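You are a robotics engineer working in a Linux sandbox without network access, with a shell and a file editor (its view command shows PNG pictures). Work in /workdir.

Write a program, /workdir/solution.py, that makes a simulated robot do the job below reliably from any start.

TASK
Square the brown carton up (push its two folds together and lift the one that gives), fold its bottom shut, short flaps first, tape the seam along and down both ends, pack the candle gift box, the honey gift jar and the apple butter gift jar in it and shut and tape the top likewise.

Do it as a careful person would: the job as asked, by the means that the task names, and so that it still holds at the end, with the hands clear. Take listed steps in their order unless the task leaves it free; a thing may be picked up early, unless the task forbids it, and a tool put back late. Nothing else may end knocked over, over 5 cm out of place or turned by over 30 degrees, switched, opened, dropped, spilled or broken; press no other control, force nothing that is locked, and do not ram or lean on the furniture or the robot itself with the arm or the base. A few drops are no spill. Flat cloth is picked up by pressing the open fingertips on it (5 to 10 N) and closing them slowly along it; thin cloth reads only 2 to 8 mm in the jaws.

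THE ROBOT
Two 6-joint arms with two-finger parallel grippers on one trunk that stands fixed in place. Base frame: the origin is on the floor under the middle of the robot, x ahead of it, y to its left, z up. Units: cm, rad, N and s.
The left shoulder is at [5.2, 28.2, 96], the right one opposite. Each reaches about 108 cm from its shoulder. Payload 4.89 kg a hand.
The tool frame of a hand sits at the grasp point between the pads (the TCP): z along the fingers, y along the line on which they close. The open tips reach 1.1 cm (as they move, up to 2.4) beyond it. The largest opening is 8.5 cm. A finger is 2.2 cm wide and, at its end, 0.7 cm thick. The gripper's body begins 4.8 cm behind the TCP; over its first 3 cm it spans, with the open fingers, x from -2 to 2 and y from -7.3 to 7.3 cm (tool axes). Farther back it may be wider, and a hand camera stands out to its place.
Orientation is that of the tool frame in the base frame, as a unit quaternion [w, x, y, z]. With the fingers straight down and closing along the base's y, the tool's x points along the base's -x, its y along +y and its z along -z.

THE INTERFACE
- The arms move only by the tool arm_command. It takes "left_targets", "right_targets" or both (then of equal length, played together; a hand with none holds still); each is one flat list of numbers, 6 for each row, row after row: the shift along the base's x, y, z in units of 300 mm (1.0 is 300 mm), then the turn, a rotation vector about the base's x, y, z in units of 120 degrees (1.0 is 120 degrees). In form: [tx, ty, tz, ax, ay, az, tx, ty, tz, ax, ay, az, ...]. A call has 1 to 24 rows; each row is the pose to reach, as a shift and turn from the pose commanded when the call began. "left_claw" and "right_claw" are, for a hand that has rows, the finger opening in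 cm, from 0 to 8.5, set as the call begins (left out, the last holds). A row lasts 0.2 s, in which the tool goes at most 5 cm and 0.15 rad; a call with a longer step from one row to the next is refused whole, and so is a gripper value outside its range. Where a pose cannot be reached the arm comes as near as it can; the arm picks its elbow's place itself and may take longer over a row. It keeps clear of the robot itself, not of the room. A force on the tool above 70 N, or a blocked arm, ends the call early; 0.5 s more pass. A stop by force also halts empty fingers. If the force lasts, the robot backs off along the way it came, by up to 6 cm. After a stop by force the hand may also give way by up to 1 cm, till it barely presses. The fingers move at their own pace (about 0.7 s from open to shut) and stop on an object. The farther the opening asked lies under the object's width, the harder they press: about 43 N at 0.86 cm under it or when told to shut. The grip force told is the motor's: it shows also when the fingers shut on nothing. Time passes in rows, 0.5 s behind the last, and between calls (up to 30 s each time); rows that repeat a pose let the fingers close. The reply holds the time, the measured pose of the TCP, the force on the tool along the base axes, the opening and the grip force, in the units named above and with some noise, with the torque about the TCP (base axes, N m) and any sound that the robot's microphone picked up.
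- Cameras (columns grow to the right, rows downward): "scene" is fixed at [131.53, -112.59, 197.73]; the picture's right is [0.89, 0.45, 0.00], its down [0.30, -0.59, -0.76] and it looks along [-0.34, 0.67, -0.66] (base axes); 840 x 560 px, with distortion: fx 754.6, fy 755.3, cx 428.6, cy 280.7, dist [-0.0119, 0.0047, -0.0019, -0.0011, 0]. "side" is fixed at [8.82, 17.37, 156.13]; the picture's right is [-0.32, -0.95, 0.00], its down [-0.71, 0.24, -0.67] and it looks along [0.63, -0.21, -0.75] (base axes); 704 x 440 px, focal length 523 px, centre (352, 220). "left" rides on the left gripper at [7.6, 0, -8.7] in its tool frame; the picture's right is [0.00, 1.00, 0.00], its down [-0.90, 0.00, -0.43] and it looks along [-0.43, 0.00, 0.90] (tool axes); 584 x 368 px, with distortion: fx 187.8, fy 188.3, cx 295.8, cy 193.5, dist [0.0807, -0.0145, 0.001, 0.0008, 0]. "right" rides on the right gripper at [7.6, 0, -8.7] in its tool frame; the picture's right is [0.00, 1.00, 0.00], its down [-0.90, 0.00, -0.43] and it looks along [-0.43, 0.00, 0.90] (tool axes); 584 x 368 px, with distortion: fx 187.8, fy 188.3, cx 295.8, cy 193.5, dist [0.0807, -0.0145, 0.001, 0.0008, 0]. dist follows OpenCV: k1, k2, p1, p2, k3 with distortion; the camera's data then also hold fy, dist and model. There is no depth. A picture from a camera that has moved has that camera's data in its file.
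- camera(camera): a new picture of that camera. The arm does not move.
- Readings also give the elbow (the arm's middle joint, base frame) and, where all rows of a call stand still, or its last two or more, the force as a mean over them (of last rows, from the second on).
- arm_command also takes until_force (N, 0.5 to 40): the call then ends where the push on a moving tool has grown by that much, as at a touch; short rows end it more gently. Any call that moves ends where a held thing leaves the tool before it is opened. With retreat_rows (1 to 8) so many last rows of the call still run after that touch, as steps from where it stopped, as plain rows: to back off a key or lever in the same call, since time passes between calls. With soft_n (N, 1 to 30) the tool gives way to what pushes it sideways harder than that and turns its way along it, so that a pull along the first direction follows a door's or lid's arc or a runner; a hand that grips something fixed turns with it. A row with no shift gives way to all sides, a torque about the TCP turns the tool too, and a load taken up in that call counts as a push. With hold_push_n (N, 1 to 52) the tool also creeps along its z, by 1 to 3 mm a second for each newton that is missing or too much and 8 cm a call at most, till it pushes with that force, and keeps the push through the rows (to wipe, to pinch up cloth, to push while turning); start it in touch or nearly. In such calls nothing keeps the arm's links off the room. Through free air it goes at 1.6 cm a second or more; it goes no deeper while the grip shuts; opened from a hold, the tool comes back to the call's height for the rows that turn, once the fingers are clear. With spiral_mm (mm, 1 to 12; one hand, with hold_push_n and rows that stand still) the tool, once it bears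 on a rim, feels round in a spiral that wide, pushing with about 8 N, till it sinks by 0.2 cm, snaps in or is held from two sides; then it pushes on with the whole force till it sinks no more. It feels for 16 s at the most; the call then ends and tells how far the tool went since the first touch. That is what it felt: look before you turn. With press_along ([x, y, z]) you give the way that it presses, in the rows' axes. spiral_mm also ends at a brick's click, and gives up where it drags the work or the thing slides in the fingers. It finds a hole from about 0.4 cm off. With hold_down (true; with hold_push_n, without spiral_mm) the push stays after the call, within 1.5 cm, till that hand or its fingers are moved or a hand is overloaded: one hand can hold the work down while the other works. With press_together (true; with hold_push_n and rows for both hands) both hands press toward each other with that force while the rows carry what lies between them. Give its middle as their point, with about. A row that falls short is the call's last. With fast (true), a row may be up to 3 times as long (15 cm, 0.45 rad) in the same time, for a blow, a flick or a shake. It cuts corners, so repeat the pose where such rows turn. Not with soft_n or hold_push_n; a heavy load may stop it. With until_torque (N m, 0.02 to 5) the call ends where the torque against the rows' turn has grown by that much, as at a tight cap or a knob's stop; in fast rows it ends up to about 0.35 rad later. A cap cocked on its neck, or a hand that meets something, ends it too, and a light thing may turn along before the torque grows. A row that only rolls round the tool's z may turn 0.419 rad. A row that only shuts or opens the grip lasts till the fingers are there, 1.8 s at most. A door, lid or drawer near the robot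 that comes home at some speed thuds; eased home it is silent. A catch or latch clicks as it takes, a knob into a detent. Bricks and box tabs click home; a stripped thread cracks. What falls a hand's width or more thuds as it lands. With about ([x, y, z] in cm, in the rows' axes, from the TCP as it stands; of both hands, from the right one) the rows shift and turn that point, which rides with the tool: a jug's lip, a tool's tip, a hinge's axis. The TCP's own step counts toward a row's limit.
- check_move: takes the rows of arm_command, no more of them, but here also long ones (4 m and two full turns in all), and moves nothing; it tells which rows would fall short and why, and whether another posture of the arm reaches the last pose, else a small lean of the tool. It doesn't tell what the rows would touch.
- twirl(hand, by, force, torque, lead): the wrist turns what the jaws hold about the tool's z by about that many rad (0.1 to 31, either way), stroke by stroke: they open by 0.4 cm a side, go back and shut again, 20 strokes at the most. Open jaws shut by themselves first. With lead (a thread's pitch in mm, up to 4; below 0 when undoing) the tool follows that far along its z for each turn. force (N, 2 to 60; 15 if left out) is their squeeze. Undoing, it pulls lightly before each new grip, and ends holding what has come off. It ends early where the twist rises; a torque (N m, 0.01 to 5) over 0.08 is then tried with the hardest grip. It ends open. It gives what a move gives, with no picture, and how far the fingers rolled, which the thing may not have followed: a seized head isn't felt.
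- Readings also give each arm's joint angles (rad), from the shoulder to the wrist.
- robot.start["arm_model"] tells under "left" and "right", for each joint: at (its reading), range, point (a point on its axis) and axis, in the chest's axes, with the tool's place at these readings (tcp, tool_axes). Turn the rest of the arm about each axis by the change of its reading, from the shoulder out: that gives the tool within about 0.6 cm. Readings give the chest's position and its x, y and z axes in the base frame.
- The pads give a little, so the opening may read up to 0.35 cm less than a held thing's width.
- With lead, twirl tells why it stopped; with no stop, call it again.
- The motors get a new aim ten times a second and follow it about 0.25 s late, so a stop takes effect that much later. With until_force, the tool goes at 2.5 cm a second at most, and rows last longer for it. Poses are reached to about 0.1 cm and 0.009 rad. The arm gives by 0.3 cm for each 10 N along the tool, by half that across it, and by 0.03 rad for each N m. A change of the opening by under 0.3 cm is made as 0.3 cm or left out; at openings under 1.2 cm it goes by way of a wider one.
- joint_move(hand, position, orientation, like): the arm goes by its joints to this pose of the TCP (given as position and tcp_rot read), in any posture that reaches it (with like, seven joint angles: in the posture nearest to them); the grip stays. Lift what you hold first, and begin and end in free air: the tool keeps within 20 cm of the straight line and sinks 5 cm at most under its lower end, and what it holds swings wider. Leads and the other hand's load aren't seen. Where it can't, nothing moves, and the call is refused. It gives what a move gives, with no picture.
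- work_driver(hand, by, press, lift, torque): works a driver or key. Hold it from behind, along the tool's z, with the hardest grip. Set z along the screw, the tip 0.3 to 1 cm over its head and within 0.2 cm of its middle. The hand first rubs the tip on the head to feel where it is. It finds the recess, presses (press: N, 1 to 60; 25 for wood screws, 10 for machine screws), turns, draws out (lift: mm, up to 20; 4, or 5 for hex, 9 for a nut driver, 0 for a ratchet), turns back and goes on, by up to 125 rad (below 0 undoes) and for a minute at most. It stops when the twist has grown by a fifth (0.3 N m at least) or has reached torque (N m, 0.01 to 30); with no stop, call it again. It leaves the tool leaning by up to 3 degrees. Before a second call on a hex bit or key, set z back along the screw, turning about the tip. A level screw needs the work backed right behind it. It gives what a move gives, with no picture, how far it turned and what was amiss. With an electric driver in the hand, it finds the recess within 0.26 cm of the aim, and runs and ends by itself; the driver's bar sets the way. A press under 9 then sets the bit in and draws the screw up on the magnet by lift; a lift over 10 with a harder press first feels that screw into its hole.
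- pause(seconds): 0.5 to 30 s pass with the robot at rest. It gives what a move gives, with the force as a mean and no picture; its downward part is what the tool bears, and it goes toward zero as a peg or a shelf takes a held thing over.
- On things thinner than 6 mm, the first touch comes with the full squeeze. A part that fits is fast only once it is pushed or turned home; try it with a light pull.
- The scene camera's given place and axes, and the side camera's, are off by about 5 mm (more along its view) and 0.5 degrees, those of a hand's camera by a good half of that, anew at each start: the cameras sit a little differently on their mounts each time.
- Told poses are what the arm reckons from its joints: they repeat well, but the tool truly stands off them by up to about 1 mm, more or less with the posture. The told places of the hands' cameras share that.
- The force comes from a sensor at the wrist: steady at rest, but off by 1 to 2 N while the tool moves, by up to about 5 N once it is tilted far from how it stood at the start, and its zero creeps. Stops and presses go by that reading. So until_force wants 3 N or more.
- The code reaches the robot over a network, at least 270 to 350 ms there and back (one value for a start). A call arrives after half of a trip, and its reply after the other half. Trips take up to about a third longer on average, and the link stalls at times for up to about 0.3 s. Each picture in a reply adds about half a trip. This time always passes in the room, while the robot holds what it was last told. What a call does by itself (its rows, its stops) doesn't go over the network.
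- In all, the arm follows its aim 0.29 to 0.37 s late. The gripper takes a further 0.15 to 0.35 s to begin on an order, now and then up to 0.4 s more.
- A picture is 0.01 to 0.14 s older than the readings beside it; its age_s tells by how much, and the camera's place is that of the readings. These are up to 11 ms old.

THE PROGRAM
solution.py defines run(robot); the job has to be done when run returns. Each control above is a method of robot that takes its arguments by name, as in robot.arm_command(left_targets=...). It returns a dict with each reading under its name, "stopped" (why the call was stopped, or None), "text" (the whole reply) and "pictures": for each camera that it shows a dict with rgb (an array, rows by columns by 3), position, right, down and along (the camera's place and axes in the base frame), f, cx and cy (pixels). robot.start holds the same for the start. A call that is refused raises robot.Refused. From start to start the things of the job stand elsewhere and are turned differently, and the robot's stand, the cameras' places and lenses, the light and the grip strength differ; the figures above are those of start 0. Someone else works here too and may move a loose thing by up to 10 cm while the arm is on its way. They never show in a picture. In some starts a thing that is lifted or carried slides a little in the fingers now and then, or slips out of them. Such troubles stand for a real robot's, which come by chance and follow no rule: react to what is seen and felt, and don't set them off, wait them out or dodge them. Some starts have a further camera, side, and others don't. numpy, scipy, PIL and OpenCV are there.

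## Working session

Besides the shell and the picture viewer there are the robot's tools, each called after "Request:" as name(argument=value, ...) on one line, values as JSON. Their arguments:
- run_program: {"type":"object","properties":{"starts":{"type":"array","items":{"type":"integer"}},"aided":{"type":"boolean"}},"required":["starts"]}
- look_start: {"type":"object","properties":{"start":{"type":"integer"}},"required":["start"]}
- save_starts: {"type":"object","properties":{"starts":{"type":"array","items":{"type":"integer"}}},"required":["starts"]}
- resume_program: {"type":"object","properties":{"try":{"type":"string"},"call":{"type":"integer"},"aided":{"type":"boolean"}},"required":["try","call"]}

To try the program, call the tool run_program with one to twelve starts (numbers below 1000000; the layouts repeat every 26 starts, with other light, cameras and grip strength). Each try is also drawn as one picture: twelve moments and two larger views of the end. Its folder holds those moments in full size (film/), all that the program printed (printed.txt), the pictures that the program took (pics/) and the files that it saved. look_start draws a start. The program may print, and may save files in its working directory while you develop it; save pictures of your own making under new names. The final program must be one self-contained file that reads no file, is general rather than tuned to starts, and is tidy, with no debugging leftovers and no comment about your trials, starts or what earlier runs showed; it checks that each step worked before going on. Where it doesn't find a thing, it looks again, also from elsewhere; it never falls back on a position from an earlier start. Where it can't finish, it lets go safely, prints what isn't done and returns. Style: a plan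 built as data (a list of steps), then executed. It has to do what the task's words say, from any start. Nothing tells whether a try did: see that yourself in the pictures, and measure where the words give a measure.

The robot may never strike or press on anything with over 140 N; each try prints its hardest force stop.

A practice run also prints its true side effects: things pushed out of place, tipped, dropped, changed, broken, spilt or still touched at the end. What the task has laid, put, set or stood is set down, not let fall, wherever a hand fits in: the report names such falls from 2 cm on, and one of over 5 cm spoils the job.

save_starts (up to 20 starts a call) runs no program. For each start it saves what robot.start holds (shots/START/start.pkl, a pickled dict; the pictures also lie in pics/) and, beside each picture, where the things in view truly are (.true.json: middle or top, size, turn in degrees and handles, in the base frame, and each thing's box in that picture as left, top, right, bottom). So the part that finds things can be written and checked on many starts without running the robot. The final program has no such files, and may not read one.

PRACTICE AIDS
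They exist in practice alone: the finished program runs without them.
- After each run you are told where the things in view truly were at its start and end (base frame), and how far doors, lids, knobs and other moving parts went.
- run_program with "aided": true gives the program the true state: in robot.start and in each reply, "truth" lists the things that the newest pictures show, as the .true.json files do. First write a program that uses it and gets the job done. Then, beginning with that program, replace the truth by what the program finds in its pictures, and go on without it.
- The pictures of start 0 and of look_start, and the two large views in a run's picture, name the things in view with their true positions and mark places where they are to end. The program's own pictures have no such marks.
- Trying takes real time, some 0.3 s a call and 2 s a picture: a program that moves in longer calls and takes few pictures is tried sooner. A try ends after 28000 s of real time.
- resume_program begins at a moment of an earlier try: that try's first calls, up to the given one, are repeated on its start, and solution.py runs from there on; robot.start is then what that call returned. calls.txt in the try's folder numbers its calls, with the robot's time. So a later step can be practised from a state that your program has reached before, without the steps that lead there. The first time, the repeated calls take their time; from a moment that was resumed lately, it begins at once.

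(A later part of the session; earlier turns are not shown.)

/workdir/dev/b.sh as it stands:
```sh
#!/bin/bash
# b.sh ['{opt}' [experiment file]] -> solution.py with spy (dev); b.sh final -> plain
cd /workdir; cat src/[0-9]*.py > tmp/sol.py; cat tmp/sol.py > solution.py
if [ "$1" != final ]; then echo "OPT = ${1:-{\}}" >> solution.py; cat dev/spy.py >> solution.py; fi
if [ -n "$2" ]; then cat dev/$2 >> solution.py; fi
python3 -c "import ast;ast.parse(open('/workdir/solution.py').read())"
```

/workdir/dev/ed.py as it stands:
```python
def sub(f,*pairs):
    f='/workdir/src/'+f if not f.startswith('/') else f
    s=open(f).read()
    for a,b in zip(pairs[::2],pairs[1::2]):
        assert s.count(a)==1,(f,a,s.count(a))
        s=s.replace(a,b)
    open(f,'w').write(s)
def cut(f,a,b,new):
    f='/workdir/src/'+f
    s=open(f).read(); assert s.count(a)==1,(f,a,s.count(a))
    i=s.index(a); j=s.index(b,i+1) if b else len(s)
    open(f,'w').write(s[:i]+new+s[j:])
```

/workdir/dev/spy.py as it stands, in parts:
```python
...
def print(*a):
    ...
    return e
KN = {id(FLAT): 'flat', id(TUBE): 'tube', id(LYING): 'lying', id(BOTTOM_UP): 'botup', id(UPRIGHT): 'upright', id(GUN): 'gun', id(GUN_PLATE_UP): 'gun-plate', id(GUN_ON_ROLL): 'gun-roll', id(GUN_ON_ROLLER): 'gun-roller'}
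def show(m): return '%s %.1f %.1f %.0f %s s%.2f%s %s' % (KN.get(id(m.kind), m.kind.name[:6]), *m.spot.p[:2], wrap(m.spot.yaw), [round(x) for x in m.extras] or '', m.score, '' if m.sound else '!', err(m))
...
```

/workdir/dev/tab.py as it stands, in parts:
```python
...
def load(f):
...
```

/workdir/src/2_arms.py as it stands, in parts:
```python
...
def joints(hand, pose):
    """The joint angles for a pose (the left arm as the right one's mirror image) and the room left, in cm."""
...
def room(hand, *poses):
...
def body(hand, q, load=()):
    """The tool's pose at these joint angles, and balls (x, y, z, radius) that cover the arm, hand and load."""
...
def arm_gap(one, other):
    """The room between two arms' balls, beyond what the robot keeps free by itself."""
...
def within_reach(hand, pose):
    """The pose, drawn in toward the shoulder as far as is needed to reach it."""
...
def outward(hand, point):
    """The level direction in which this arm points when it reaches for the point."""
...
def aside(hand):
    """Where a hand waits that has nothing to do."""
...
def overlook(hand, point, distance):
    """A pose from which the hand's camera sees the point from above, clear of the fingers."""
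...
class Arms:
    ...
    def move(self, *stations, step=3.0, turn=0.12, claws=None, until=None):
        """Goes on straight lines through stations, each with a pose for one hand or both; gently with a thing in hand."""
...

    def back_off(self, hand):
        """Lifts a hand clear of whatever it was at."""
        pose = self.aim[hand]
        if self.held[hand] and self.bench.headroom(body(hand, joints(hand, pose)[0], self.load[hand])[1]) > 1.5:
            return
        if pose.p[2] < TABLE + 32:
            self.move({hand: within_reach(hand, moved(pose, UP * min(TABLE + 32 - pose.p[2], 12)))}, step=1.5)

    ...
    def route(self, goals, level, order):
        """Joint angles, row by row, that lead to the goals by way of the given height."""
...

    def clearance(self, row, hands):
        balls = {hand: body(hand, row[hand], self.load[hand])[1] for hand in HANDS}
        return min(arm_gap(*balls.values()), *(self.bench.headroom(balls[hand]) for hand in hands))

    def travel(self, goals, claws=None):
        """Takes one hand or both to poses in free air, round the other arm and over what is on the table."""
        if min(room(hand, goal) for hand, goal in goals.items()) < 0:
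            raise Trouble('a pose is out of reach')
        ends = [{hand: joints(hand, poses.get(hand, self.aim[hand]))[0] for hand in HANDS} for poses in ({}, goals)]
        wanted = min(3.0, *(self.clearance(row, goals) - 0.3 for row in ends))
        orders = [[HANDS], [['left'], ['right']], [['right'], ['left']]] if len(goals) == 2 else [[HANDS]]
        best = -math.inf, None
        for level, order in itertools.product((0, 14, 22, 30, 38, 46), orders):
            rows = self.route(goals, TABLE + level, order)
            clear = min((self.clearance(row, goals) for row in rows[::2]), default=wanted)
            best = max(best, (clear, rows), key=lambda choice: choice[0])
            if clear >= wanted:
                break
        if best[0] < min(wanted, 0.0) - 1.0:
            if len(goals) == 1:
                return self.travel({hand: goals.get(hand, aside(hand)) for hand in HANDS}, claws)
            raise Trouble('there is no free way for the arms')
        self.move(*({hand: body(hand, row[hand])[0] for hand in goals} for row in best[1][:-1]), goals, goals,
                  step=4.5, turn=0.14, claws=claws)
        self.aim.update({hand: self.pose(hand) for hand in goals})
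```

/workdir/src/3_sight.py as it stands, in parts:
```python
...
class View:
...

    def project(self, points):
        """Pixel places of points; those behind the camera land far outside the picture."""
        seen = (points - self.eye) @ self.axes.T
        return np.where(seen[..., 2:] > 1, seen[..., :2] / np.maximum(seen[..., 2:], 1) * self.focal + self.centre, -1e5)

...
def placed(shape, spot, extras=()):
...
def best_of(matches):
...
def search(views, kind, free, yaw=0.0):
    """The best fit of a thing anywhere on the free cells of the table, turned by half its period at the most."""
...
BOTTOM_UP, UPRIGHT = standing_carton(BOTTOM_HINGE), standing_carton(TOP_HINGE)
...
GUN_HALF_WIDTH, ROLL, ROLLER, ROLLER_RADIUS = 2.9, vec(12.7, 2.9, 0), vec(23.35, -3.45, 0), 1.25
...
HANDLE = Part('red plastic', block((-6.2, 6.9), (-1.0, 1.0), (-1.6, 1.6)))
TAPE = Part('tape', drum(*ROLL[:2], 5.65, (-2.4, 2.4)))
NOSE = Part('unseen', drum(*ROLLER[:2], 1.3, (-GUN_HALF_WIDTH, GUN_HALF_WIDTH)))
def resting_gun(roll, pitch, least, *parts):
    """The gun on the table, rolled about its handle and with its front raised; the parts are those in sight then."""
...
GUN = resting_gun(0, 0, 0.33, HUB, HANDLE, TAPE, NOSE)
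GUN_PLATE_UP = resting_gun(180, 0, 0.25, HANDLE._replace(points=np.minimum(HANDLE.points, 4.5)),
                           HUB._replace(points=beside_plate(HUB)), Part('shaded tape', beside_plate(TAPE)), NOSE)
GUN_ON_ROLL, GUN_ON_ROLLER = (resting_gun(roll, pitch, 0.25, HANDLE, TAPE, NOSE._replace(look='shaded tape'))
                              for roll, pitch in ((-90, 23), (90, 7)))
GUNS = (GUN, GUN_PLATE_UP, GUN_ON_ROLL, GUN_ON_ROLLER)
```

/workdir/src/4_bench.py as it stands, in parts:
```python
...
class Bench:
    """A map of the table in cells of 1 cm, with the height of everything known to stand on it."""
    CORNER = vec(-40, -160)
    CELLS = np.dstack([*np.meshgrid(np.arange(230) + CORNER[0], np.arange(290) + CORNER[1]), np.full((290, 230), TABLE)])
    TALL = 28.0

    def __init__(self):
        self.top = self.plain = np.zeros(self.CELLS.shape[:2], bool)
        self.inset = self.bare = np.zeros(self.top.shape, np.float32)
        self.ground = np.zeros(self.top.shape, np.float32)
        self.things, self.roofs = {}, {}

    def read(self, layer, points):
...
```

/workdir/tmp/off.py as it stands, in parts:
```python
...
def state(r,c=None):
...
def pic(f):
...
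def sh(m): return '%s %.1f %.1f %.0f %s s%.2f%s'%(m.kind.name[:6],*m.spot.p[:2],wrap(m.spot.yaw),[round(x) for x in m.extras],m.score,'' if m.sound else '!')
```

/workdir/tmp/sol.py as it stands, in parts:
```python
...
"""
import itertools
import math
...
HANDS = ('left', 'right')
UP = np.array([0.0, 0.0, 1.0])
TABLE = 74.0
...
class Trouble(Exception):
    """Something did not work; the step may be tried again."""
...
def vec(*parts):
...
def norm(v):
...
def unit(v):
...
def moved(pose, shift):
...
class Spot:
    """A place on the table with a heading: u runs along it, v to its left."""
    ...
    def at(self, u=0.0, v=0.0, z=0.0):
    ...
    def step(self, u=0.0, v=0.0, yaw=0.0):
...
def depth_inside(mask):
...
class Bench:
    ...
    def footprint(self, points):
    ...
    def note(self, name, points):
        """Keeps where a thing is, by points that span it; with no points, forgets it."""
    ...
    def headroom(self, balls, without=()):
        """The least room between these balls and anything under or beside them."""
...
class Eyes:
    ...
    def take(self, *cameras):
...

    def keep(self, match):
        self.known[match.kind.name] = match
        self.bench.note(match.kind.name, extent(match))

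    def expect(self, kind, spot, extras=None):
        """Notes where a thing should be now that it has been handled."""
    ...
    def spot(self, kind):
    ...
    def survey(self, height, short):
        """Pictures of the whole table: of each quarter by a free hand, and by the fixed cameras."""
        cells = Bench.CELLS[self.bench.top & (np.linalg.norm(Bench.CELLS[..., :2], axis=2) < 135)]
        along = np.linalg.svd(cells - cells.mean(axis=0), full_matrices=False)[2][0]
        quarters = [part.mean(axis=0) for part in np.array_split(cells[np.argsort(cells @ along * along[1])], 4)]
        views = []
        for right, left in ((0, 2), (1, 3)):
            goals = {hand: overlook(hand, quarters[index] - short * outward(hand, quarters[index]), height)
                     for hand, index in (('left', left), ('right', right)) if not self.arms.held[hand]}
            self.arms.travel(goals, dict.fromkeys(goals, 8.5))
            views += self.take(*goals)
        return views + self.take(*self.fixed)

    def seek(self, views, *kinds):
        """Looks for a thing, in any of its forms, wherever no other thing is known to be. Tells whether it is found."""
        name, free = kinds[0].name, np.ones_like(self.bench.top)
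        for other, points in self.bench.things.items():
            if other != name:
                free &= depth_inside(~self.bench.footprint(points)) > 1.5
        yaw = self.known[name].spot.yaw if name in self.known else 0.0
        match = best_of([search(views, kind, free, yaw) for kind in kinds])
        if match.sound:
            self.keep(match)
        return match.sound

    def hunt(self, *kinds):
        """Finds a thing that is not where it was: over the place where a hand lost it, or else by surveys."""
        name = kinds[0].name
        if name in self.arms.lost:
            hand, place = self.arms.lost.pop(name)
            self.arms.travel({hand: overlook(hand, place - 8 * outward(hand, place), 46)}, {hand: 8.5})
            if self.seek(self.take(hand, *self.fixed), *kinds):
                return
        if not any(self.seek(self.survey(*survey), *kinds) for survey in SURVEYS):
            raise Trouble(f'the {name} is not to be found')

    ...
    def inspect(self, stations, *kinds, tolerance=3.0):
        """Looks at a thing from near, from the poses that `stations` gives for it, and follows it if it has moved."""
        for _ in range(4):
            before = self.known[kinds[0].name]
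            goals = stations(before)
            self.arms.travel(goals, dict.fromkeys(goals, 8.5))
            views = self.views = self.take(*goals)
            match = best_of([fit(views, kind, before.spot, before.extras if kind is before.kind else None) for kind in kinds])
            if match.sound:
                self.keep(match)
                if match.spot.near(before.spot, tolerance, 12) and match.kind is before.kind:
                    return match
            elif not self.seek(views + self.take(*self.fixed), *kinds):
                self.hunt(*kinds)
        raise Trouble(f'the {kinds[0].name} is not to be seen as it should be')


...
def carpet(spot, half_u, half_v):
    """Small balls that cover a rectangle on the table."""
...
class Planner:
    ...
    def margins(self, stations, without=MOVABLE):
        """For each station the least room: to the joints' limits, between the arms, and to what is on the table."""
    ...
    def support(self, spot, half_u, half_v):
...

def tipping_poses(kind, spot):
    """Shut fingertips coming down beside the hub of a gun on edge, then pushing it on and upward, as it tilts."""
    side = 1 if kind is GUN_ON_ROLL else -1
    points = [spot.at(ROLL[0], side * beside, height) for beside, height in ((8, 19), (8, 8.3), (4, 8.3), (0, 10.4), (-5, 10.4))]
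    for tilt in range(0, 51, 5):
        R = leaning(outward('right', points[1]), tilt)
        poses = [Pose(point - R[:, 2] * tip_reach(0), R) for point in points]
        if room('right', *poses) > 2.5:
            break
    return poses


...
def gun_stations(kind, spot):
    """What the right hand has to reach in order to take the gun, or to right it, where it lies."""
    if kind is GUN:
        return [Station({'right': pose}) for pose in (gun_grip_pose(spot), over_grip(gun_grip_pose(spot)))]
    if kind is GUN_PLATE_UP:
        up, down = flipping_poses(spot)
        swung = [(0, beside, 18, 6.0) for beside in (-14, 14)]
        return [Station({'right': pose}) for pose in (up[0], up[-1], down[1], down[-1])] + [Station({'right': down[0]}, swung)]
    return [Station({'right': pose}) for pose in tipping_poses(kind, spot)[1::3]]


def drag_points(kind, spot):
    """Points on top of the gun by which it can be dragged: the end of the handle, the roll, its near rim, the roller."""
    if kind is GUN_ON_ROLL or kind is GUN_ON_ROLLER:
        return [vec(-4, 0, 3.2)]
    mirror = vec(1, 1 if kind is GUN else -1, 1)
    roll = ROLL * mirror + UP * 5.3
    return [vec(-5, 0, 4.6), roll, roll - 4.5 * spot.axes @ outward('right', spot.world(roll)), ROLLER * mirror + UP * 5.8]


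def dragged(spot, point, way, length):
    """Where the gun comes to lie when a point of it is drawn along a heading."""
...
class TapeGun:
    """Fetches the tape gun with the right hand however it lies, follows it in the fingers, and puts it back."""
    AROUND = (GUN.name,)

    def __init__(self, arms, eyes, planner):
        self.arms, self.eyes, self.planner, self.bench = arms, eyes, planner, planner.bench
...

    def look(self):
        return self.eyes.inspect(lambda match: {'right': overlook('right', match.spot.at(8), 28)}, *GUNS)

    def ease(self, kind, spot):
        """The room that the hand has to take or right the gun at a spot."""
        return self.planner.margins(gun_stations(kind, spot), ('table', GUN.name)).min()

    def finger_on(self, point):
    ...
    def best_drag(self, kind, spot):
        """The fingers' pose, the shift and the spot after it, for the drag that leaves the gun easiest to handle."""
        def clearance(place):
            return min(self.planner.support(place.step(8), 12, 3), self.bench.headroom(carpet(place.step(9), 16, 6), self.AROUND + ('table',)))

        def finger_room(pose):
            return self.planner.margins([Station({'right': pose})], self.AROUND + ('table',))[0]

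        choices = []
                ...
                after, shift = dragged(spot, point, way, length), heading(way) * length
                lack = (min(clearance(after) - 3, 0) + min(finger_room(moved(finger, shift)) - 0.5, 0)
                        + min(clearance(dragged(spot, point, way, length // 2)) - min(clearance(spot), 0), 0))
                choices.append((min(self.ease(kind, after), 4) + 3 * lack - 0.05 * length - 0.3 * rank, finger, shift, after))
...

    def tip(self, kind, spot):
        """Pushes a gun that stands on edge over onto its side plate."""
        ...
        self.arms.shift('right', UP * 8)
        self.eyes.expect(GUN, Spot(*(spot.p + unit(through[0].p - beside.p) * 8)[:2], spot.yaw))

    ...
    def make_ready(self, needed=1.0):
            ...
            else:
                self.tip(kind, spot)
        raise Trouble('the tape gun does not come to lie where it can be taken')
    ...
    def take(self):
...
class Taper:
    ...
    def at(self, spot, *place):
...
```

View /workdir/tmp/a.png

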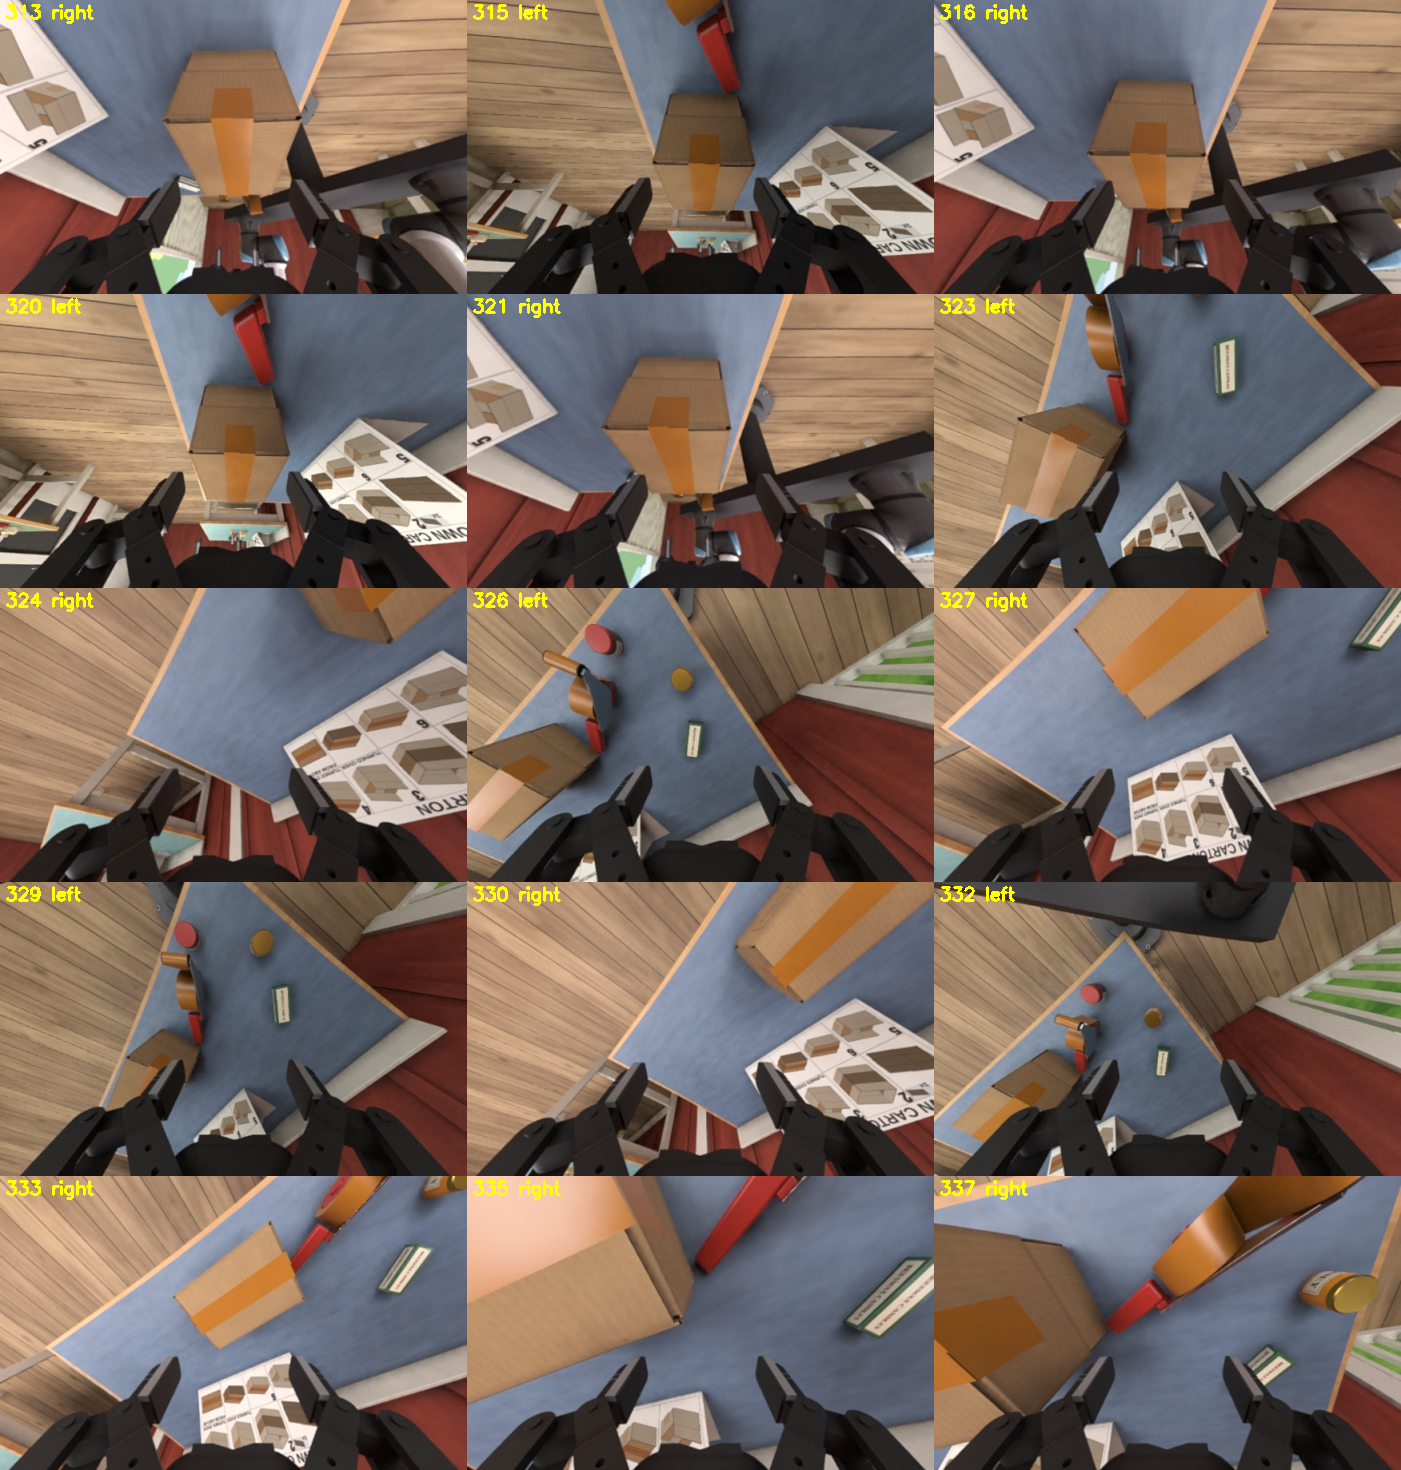

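```bash
cd /workdir/dev; python3 - <<'E'
from ed import *
cut('2_arms','    def clearance(self, row, hands):','        self.move(*({hand: body(hand, row[hand])[0] for hand in goals}','''    def clearance(self, row, hands):
        """The room between the arms, and between those of these hands and what is on the table."""
        balls = {hand: body(hand, row[hand], self.load[hand])[1] for hand in HANDS}
        return vec(arm_gap(*balls.values()), min(self.bench.headroom(balls[hand]) for hand in hands))

    def free_route(self, goals):
        """The lowest route that leaves enough room, or failing that the roomiest; None if even that is too tight."""
        first, last = (self.clearance({hand: joints(hand, poses.get(hand, self.aim[hand]))[0] for hand in HANDS}, goals)
                       for poses in ({}, goals))
        if last[0] < -1.5:
            return None
        wanted = np.minimum(np.minimum(first, last) - 0.3, 3.0)
        orders = [[HANDS], [['left'], ['right']], [['right'], ['left']]] if len(goals) == 2 else [[HANDS]]
        best = -math.inf, None
        for level, order in itertools.product((0, 14, 22, 30, 38, 46), orders):
            rows = self.route(goals, TABLE + level, order)
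            clear = np.min([last, *(self.clearance(row, goals) for row in rows[::2])], axis=0)
            if (clear >= wanted).all():
                return rows
            best = max(best, ((clear - np.minimum(wanted, 0)).min(), rows), key=lambda choice: choice[0])
        return best[1] if best[0] > -1 else None

    def travel(self, goals, claws=None):
        """Takes one hand or both to poses in free air, round the other arm and over what is on the table."""
        if min(room(hand, goal) for hand, goal in goals.items()) < 0:
            raise Trouble('a pose is out of reach')
        rows = self.free_route(goals)
        if rows is None and len(goals) == 1:
            return self.travel({hand: goals.get(hand, aside(hand)) for hand in HANDS}, claws)
        if rows is None:
            raise Trouble('there is no free way for the arms')
''')
sub('2_arms','for row in best[1][:-1]), goals, goals,','for row in rows[:-1]), goals, goals,',
'''    def back_off(self, hand):
        """Lifts a hand clear of whatever it was at."""
        pose = self.aim[hand]
        if self.held[hand] and self.bench.headroom(body(hand, joints(hand, pose)[0], self.load[hand])[1]) > 1.5:
            return
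''','''    def headroom(self, hand, pose):
        return self.bench.headroom(body(hand, joints(hand, pose)[0], self.load[hand])[1])

    def raised(self, hand, pose):
        """The pose, as much higher as is needed to keep the arm off what is on the table."""
        choices = [pose, *(within_reach(hand, moved(pose, UP * height)) for height in range(3, 31, 3))]
        return next((choice for choice in choices if self.headroom(hand, choice) > 0), choices[-1])

    def back_off(self, hand):
        """Lifts a hand clear of whatever it was at."""
        pose = self.aim[hand]
        if self.held[hand] and self.headroom(hand, pose) > 1.5:
            return
''')
sub('3_sight','''    def project(self, points):''','''    def blanked(self, things):
        """The view without the colours of the pixels that these things cover."""
        shown = np.ones(self.colours['light'].shape, np.uint8)
        for pixels in map(self.project, things):
            pixels = pixels[np.abs(pixels).max(axis=1) < 3000]
            if len(pixels):
                cv2.fillConvexPoly(shown, cv2.convexHull(pixels.astype(np.int32)), 0)
        view = copy.copy(self)
        view.colours, view.evidences = {name: layer * shown for name, layer in self.colours.items()}, {}
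        return view

    def project(self, points):''')
sub('1_base','import itertools','import copy\nimport itertools')
sub('5_eyes','''    def keep(self, match):''','''    def look_from(self, goals):
        self.arms.travel({hand: self.arms.raised(hand, pose) for hand, pose in goals.items()}, dict.fromkeys(goals, 8.5))
        return self.take(*goals)

    def only_for(self, name, views):
        """The views without the other things, whose colours could be taken for those of a small thing."""
        others = [points for other, points in self.bench.things.items() if other != name]
        return views if name == 'carton' else [view.blanked(others) for view in views]

    def keep(self, match):''',
'''            goals = {hand: overlook(hand, quarters[index] - short * outward(hand, quarters[index]), height)
                     for hand, index in (('left', left), ('right', right)) if not self.arms.held[hand]}
            self.arms.travel(goals, dict.fromkeys(goals, 8.5))
            views += self.take(*goals)
''','''            views += self.look_from({hand: overlook(hand, quarters[index] - short * outward(hand, quarters[index]), height)
                                     for hand, index in (('left', left), ('right', right)) if not self.arms.held[hand]})
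''',
'''        match = best_of([search(views, kind, free, yaw) for kind in kinds])''','''        views = self.only_for(name, views)
        match = best_of([search(views, kind, free, yaw) for kind in kinds])''',
'''            self.arms.travel({hand: overlook(hand, place - 8 * outward(hand, place), 46)}, {hand: 8.5})
            if self.seek(self.take(hand, *self.fixed), *kinds):
                return
''','''            views = [view for short, height in ((12, 50), (0, 42))
                     for view in self.look_from({hand: overlook(hand, place - short * outward(hand, place), height)})]
            if self.seek(views + self.take(*self.fixed), *kinds):
                return
''',
'''            goals = stations(before)
            self.arms.travel(goals, dict.fromkeys(goals, 8.5))
            views = self.views = self.take(*goals)
''','''            views = self.views = self.only_for(kinds[0].name, self.look_from(stations(before)))
''')
E
cd /workdir; dev/b.sh; cd tmp; cat > t20.py <<'E'
from off import *
b,e,p=state('060')
e.expect(BOTTOM_UP,Spot(71.5,-12,-40),(90,90,90,90)); b.note(GUN.name,None)
for cs in ([320],[323],[326],[329],[333],[335],[337],[335,337],[323,326],[333,335],[329,330,332,333]):
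    vs=[v for c in cs for v in views('060',b,c)]
    vs=e.only_for(GUN.name,vs); t=time.time()
    free=np.ones_like(b.top)
    for o,pts in b.things.items(): free&=depth_inside(~b.footprint(pts))>1.5
    print(cs,[sh(search(vs,k,free,0))[7:] for k in GUNS],round(time.time()-t))
E
python3 t20.py
```

```text
Traceback (most recent call last):
  File "<stdin>", line 2, in <module>
  File "/workdir/dev/ed.py", line 10, in cut
    s=open(f).read(); assert s.count(a)==1,(f,a,s.count(a))
      ~~~~^^^
FileNotFoundError: [Errno 2] No such file or directory: '/workdir/src/2_arms'
Traceback (most recent call last):
  File "/workdir/tmp/t20.py", line 2, in <module>
    b,e,p=state('060')
          ~~~~~^^^^^^^
  File "/workdir/tmp/off.py", line 9, in state
    f=fs[-1] if c is None else rundir(r)+'/state_%d.pkl'%c
      ~~^^^^
IndexError: list index out of range
```

```bash
cd /workdir/dev; cat ed.py; ls -t /tmp/bash_jobs.*/ | head -3; ls /tmp/bash_jobs.*/$(ls -t /tmp/bash_jobs.*/ | sed -n 2p)
```

```text
def sub(f,*pairs):
    f='/workdir/src/'+f if not f.startswith('/') else f
    s=open(f).read()
    for a,b in zip(pairs[::2],pairs[1::2]):
        assert s.count(a)==1,(f,a,s.count(a))
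        s=s.replace(a,b)
    open(f,'w').write(s)
def cut(f,a,b,new):
    f='/workdir/src/'+f
    s=open(f).read(); assert s.count(a)==1,(f,a,s.count(a))
    i=s.index(a); j=s.index(b,i+1) if b else len(s)
    open(f,'w').write(s[:i]+new+s[j:])
8c9d2f7faaa2
8c9d2f7faaa2
```

```bash
cd /workdir/dev; sed -i "s#^def sub(f,\*pairs):#def sub(f,*pairs):\n    f=f if '.' in f else f+'.py'#; s#^def cut(f,a,b,new):#def cut(f,a,b,new):\n    f=f if '.' in f else f+'.py'#" ed.py; python3 - <<'E'
from ed import *
cut('2_arms','    def clearance(self, row, hands):','        self.move(*({hand: body(hand, row[hand])[0] for hand in goals}','''    def clearance(self, row, hands):
        """The room between the arms, and between those of these hands and what is on the table."""
        balls = {hand: body(hand, row[hand], self.load[hand])[1] for hand in HANDS}
        return vec(arm_gap(*balls.values()), min(self.bench.headroom(balls[hand]) for hand in hands))

    def free_route(self, goals):
        """The lowest route that leaves enough room, or failing that the roomiest; None if even that is too tight."""
        first, last = (self.clearance({hand: joints(hand, poses.get(hand, self.aim[hand]))[0] for hand in HANDS}, goals)
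                       for poses in ({}, goals))
        if last[0] < -1.5:
            return None
        wanted = np.minimum(np.minimum(first, last) - 0.3, 3.0)
        orders = [[HANDS], [['left'], ['right']], [['right'], ['left']]] if len(goals) == 2 else [[HANDS]]
        best = -math.inf, None
        for level, order in itertools.product((0, 14, 22, 30, 38, 46), orders):
            rows = self.route(goals, TABLE + level, order)
            clear = np.min([last, *(self.clearance(row, goals) for row in rows[::2])], axis=0)
            if (clear >= wanted).all():
                return rows
            best = max(best, ((clear - np.minimum(wanted, 0)).min(), rows), key=lambda choice: choice[0])
        return best[1] if best[0] > -1 else None

    def travel(self, goals, claws=None):
        """Takes one hand or both to poses in free air, round the other arm and over what is on the table."""
        if min(room(hand, goal) for hand, goal in goals.items()) < 0:
            raise Trouble('a pose is out of reach')
        rows = self.free_route(goals)
        if rows is None and len(goals) == 1:
            return self.travel({hand: goals.get(hand, aside(hand)) for hand in HANDS}, claws)
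        if rows is None:
            raise Trouble('there is no free way for the arms')
''')
sub('2_arms','for row in best[1][:-1]), goals, goals,','for row in rows[:-1]), goals, goals,',
'''    def back_off(self, hand):
        """Lifts a hand clear of whatever it was at."""
        pose = self.aim[hand]
        if self.held[hand] and self.bench.headroom(body(hand, joints(hand, pose)[0], self.load[hand])[1]) > 1.5:
            return
''','''    def headroom(self, hand, pose):
        return self.bench.headroom(body(hand, joints(hand, pose)[0], self.load[hand])[1])

    def raised(self, hand, pose):
        """The pose, as much higher as is needed to keep the arm off what is on the table."""
        choices = [pose, *(within_reach(hand, moved(pose, UP * height)) for height in range(3, 31, 3))]
        return next((choice for choice in choices if self.headroom(hand, choice) > 0), choices[-1])

    def back_off(self, hand):
        """Lifts a hand clear of whatever it was at."""
        pose = self.aim[hand]
        if self.held[hand] and self.headroom(hand, pose) > 1.5:
            return
''')
sub('3_sight','''    def project(self, points):''','''    def blanked(self, things):
        """The view without the colours of the pixels that these things cover."""
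        shown = np.ones(self.colours['light'].shape, np.uint8)
        for pixels in map(self.project, things):
            pixels = pixels[np.abs(pixels).max(axis=1) < 3000]
            if len(pixels):
                cv2.fillConvexPoly(shown, cv2.convexHull(pixels.astype(np.int32)), 0)
        view = copy.copy(self)
        view.colours, view.evidences = {name: layer * shown for name, layer in self.colours.items()}, {}
        return view

    def project(self, points):''')
sub('1_base','import itertools','import copy\nimport itertools')
sub('5_eyes','''    def keep(self, match):''','''    def look_from(self, goals):
        self.arms.travel({hand: self.arms.raised(hand, pose) for hand, pose in goals.items()}, dict.fromkeys(goals, 8.5))
        return self.take(*goals)

    def only_for(self, name, views):
        """The views without the other things, whose colours could be taken for those of a small thing."""
        others = [points for other, points in self.bench.things.items() if other != name]
        return views if name == 'carton' else [view.blanked(others) for view in views]

    def keep(self, match):''',
'''            goals = {hand: overlook(hand, quarters[index] - short * outward(hand, quarters[index]), height)
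                     for hand, index in (('left', left), ('right', right)) if not self.arms.held[hand]}
            self.arms.travel(goals, dict.fromkeys(goals, 8.5))
            views += self.take(*goals)
''','''            views += self.look_from({hand: overlook(hand, quarters[index] - short * outward(hand, quarters[index]), height)
                                     for hand, index in (('left', left), ('right', right)) if not self.arms.held[hand]})
''',
'''        match = best_of([search(views, kind, free, yaw) for kind in kinds])''','''        views = self.only_for(name, views)
        match = best_of([search(views, kind, free, yaw) for kind in kinds])''',
'''            self.arms.travel({hand: overlook(hand, place - 8 * outward(hand, place), 46)}, {hand: 8.5})
            if self.seek(self.take(hand, *self.fixed), *kinds):
                return
''','''            views = [view for short, height in ((12, 50), (0, 42))
                     for view in self.look_from({hand: overlook(hand, place - short * outward(hand, place), height)})]
            if self.seek(views + self.take(*self.fixed), *kinds):
                return
''',
'''            goals = stations(before)
            self.arms.travel(goals, dict.fromkeys(goals, 8.5))
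            views = self.views = self.take(*goals)
''','''            views = self.views = self.only_for(kinds[0].name, self.look_from(stations(before)))
''')
E
cd /workdir; dev/b.sh; cd tmp; sed -i "s/state('060')/state('056_start16',211)/" t20.py; python3 t20.py
```

```text
[320] ['145.9 -54.4 110 [] s34.65!', '58.7 2.8 173 [] s25.26', '60.2 2.6 164 [] s52.35', '61.1 2.3 162 [] s57.68'] 1
[323] ['50.1 50.3 40 [] s63.06!', '60.2 2.8 -5 [] s34.42', '60.3 3.0 164 [] s57.45', '59.1 2.8 162 [] s44.41!'] 1
[326] ['45.4 64.9 59 [] s-39.73!', '60.9 2.6 -2 [] s35.37', '64.5 0.1 -39 [] s5.52!', '64.3 -0.3 -39 [] s1.46!'] 1
[329] ['52.0 70.4 -5 [] s7.24!', '60.6 2.7 -7 [] s33.88', '60.1 2.8 165 [] s69.97', '58.5 2.8 164 [] s30.39!'] 1
[333] ['173.0 -28.3 160 [] s65.54', '58.0 3.0 179 [] s53.14', '59.1 2.7 164 [] s124.61', '58.8 3.3 166 [] s119.73'] 1
[335] ['59.9 2.7 156 [] s14.12', '129.9 10.0 -133 [] s21.37!', '60.1 2.5 161 [] s50.47', '59.8 2.6 162 [] s51.70'] 1
[337] ['64.0 0.4 143 [] s28.00!', '58.0 2.7 -176 [] s53.51', '59.5 2.8 166 [] s123.48', '58.7 3.2 166 [] s118.79'] 1
[335, 337] ['59.5 3.0 154 [] s31.65!', '58.5 2.6 -180 [] s66.80', '61.4 2.5 168 [] s150.25', '59.8 2.6 164 [] s177.52'] 1
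[323, 326] ['69.8 -3.7 132 [] s0.63!', '60.5 2.7 -4 [] s68.07', '59.7 3.1 165 [] s67.40!', '61.2 1.3 -33 [] s-7.08!'] 1
[333, 335] ['59.9 2.7 156 [] s73.05', '58.5 2.6 177 [] s67.52', '61.6 2.5 168 [] s147.55', '59.8 2.7 163 [] s162.41'] 1
[329, 330, 332, 333] ['67.0 -2.9 134 [] s8.38!', '60.5 2.6 -7 [] s80.11', '59.8 2.7 164 [] s195.19', '59.2 2.9 165 [] s126.92!'] 2
```

```bash
cd /workdir/tmp; cat > t21.py <<'E'
from off import *
b,e,p=state('056_start16',211)
ims=[]
for kind in (GUN_ON_ROLL,GUN_ON_ROLLER):
  for c in (326,329,332):
    v=views('060',b,c)[0]; d=pic(v.file)
    lens=np.array([[v.focal[0],0,v.centre[0]],[0,v.focal[1],v.centre[1]],[0,0,1]])
    im=cv2.undistort(d['rgb'],lens,vec(*d['dist']))[...,::-1].copy(); S=3
    im=cv2.resize(im,None,fx=S,fy=S,interpolation=cv2.INTER_CUBIC)
    P=placed(kind.shape,Spot(59.8,2.7,164))
    for part in P: cv2.polylines(im,[cv2.convexHull((v.project(part.points)*S).astype(np.int32))],True,(0,255,0),1)
    c0=(v.project(P[1].points).mean(axis=0)*S).astype(int); x,y=max(c0[0]-220,0),max(c0[1]-220,0)
    ims.append(im[y:y+440,x:x+440])
cv2.imwrite('a.png',np.vstack([np.hstack(ims[:3]),np.hstack(ims[3:])]))
E
python3 t21.py; grep -h "gun-roller" ../runs/*/log.txt | wc -l; grep -l "gun-roller" ../runs/*/log.txt
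```

```text
3
../runs/060_start16/log.txt
```

View /workdir/tmp/a.png

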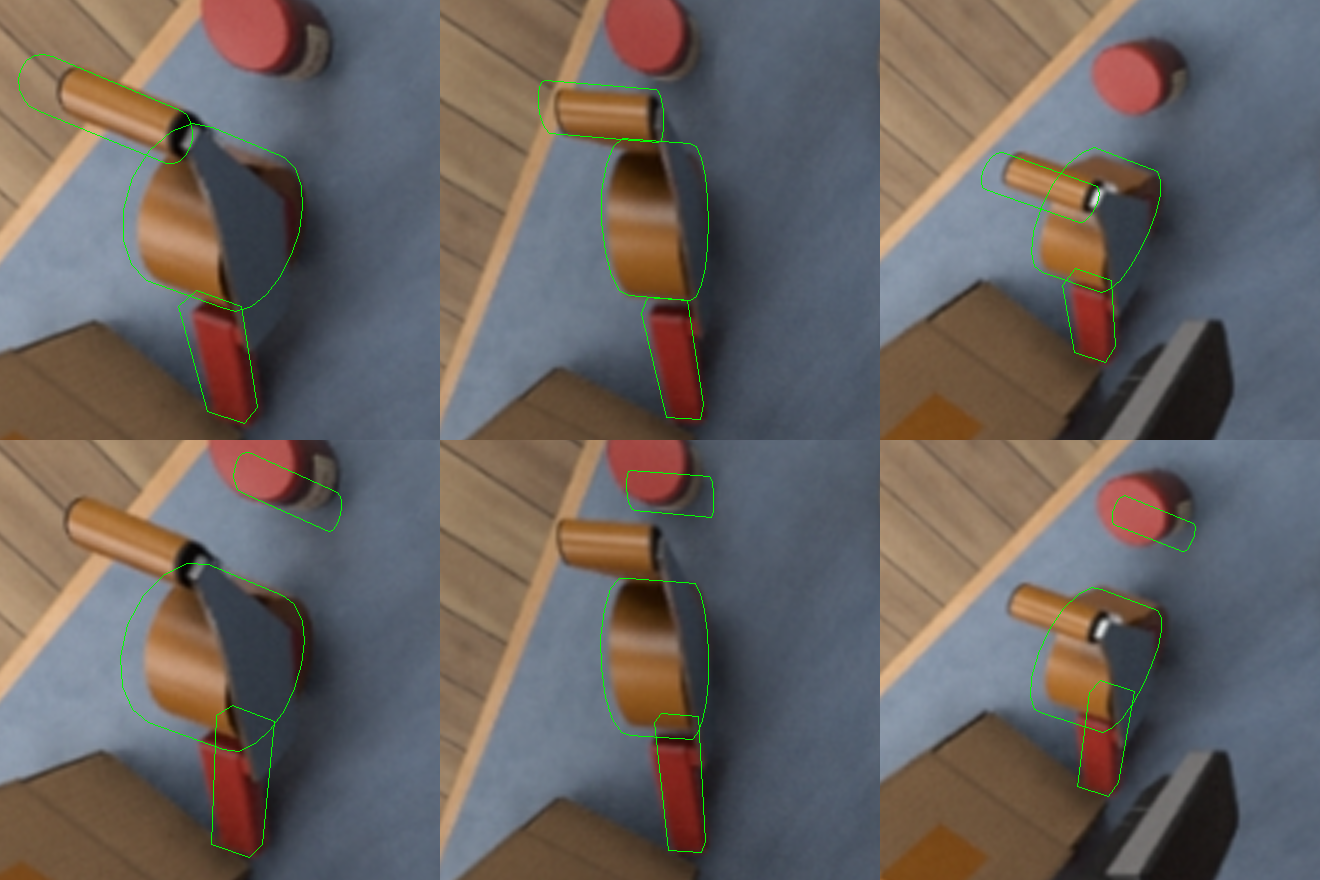

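```bash
cd /workdir/dev; python3 - <<'E'
from ed import *
cut('3_sight','GUN_ON_ROLL, GUN_ON_ROLLER = (',None,'''GUN_ON_EDGE = resting_gun(-90, 23, 0.25, HANDLE, TAPE, NOSE._replace(look='shaded tape'))
GUNS = (GUN, GUN_PLATE_UP, GUN_ON_EDGE)


''')
sub('8b_gun','def tipping_poses(kind, spot):','def tipping_poses(spot):',
'''    side = 1 if kind is GUN_ON_ROLL else -1
    points = [spot.at(ROLL[0], side * beside, height)''','''    points = [spot.at(ROLL[0], beside, height)''',
'for pose in tipping_poses(kind, spot)[1::3]]','for pose in tipping_poses(spot)[1::3]]',
'if kind is GUN_ON_ROLL or kind is GUN_ON_ROLLER:','if kind is GUN_ON_EDGE:',
'''    def ease(self, kind, spot):
        """The room that the hand has to take or right the gun at a spot."""
        return self.planner.margins(gun_stations(kind, spot), ('table', GUN.name)).min()
''','''    def clearance(self, spot):
        """The room that a gun lying at this spot has to the table's edge and to other things."""
        return min(self.planner.support(spot.step(8), 12, 3), self.bench.headroom(carpet(spot.step(9), 16, 6), self.AROUND))

    def ease(self, kind, spot):
        """The room that there is to take or right the gun at a spot."""
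        landing = self.clearance(spot.step(0, -9)) + 3 if kind is GUN_ON_EDGE else math.inf
        return min(self.planner.margins(gun_stations(kind, spot), self.AROUND).min(), landing)
''',
"AROUND = (GUN.name,)","AROUND = ('table', GUN.name)",
'''        def clearance(place):
            return min(self.planner.support(place.step(8), 12, 3), self.bench.headroom(carpet(place.step(9), 16, 6), self.AROUND + ('table',)))

''','',
"self.AROUND + ('table',))[0]","self.AROUND)[0]",
'''min(clearance(after) - 3, 0)''','''min(self.clearance(after) - 3, 0)''',
'''min(clearance(dragged(spot, point, way, length // 2)) - min(clearance(spot), 0), 0))''','''min(self.clearance(dragged(spot, point, way, length // 2)) - min(self.clearance(spot), 0), 0))''',
'def tip(self, kind, spot):','def tip(self, spot):','tipping_poses(kind, spot)\n','tipping_poses(spot)\n',
'''Spot(*(spot.p + unit(through[0].p - beside.p) * 8)[:2], spot.yaw))''','spot.step(0, -9))','self.tip(kind, spot)','self.tip(spot)',
"overlook('right', match.spot.at(8), 28)","overlook('right', match.spot.at(9), 33)")
sub('5_eyes','name, free = kinds[0].name, np.ones_like(self.bench.top)','name, free = kinds[0].name, Bench.NEAR.copy()',
'self.bench.top & (np.linalg.norm(Bench.CELLS[..., :2], axis=2) < 135)]','self.bench.top & Bench.NEAR]')
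sub('4_bench','    TALL = 28.0','    NEAR = np.linalg.norm(CELLS[..., :2], axis=2) < 140\n    TALL = 28.0')
sub('/workdir/dev/spy.py',"id(GUN_ON_ROLL): 'gun-roll', id(GUN_ON_ROLLER): 'gun-roller'","id(GUN_ON_EDGE): 'gun-edge'")
E
tail -c 300 ../src/3_sight.py; head -3 ../src/4_bench.py; cd ..; dev/b.sh; cat tmp/t4.py; grep -n "red tape gun" -A0 -r shots/25/*.json 2>/dev/null | head -2
```

```text
NDLE._replace(points=np.minimum(HANDLE.points, 4.5)),
                           HUB._replace(points=beside_plate(HUB)), Part('shaded tape', beside_plate(TAPE)), NOSE)
GUN_ON_EDGE = resting_gun(-90, 23, 0.25, HANDLE, TAPE, NOSE._replace(look='shaded tape'))
GUNS = (GUN, GUN_PLATE_UP, GUN_ON_EDGE)


# ---------------------------------------------------------------- the table and what stands on it

def disc(radius):
from sol import *
import pickle,time,sys
class R:
    def __init__(s,d): s.start=d
for s in range(26):
    d=pickle.load(open(f'../shots/{s}/start.pkl','rb')); j=Job(R(d)); b=j.bench
    views=[View(p,b,1.0 if c in HANDS else 0.4) for c,p in d['pictures'].items()]
    b.find_top(views); ok=[j.eyes.seek(views,k) for k in (FLAT,GUN,*GOODS)]
    if not all(ok): print(s,ok); continue
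    b.find_obstacles(); j.eyes.expect(FLAT,printed_end(views,j.eyes.spot(FLAT))); p=j.planner; t=time.time()
    try: p.choose()
    except Trouble as e: print(e)
    f=j.eyes.spot(FLAT); mm=p.making_margins(p.work); sm=p.squaring_margins(p.square)
    print(s,'flat %.0f %.0f %.0f'%(*f.p[:2],wrap(f.yaw)),'sq %.0f %.0f %.0f m%.1f@%d'%(*p.square.p[:2],wrap(p.square.yaw),sm.min(),sm.argmin()),'work %.0f %.0f %.0f m%.1f@%d'%(*p.work.p[:2],wrap(p.work.yaw),mm.min(),mm.argmin()),[int(p.in_the_way(k)) for k in GOODS] if p.busy is not None else '','%.0fs'%(time.time()-t))
print(np.round(mm,1))
```

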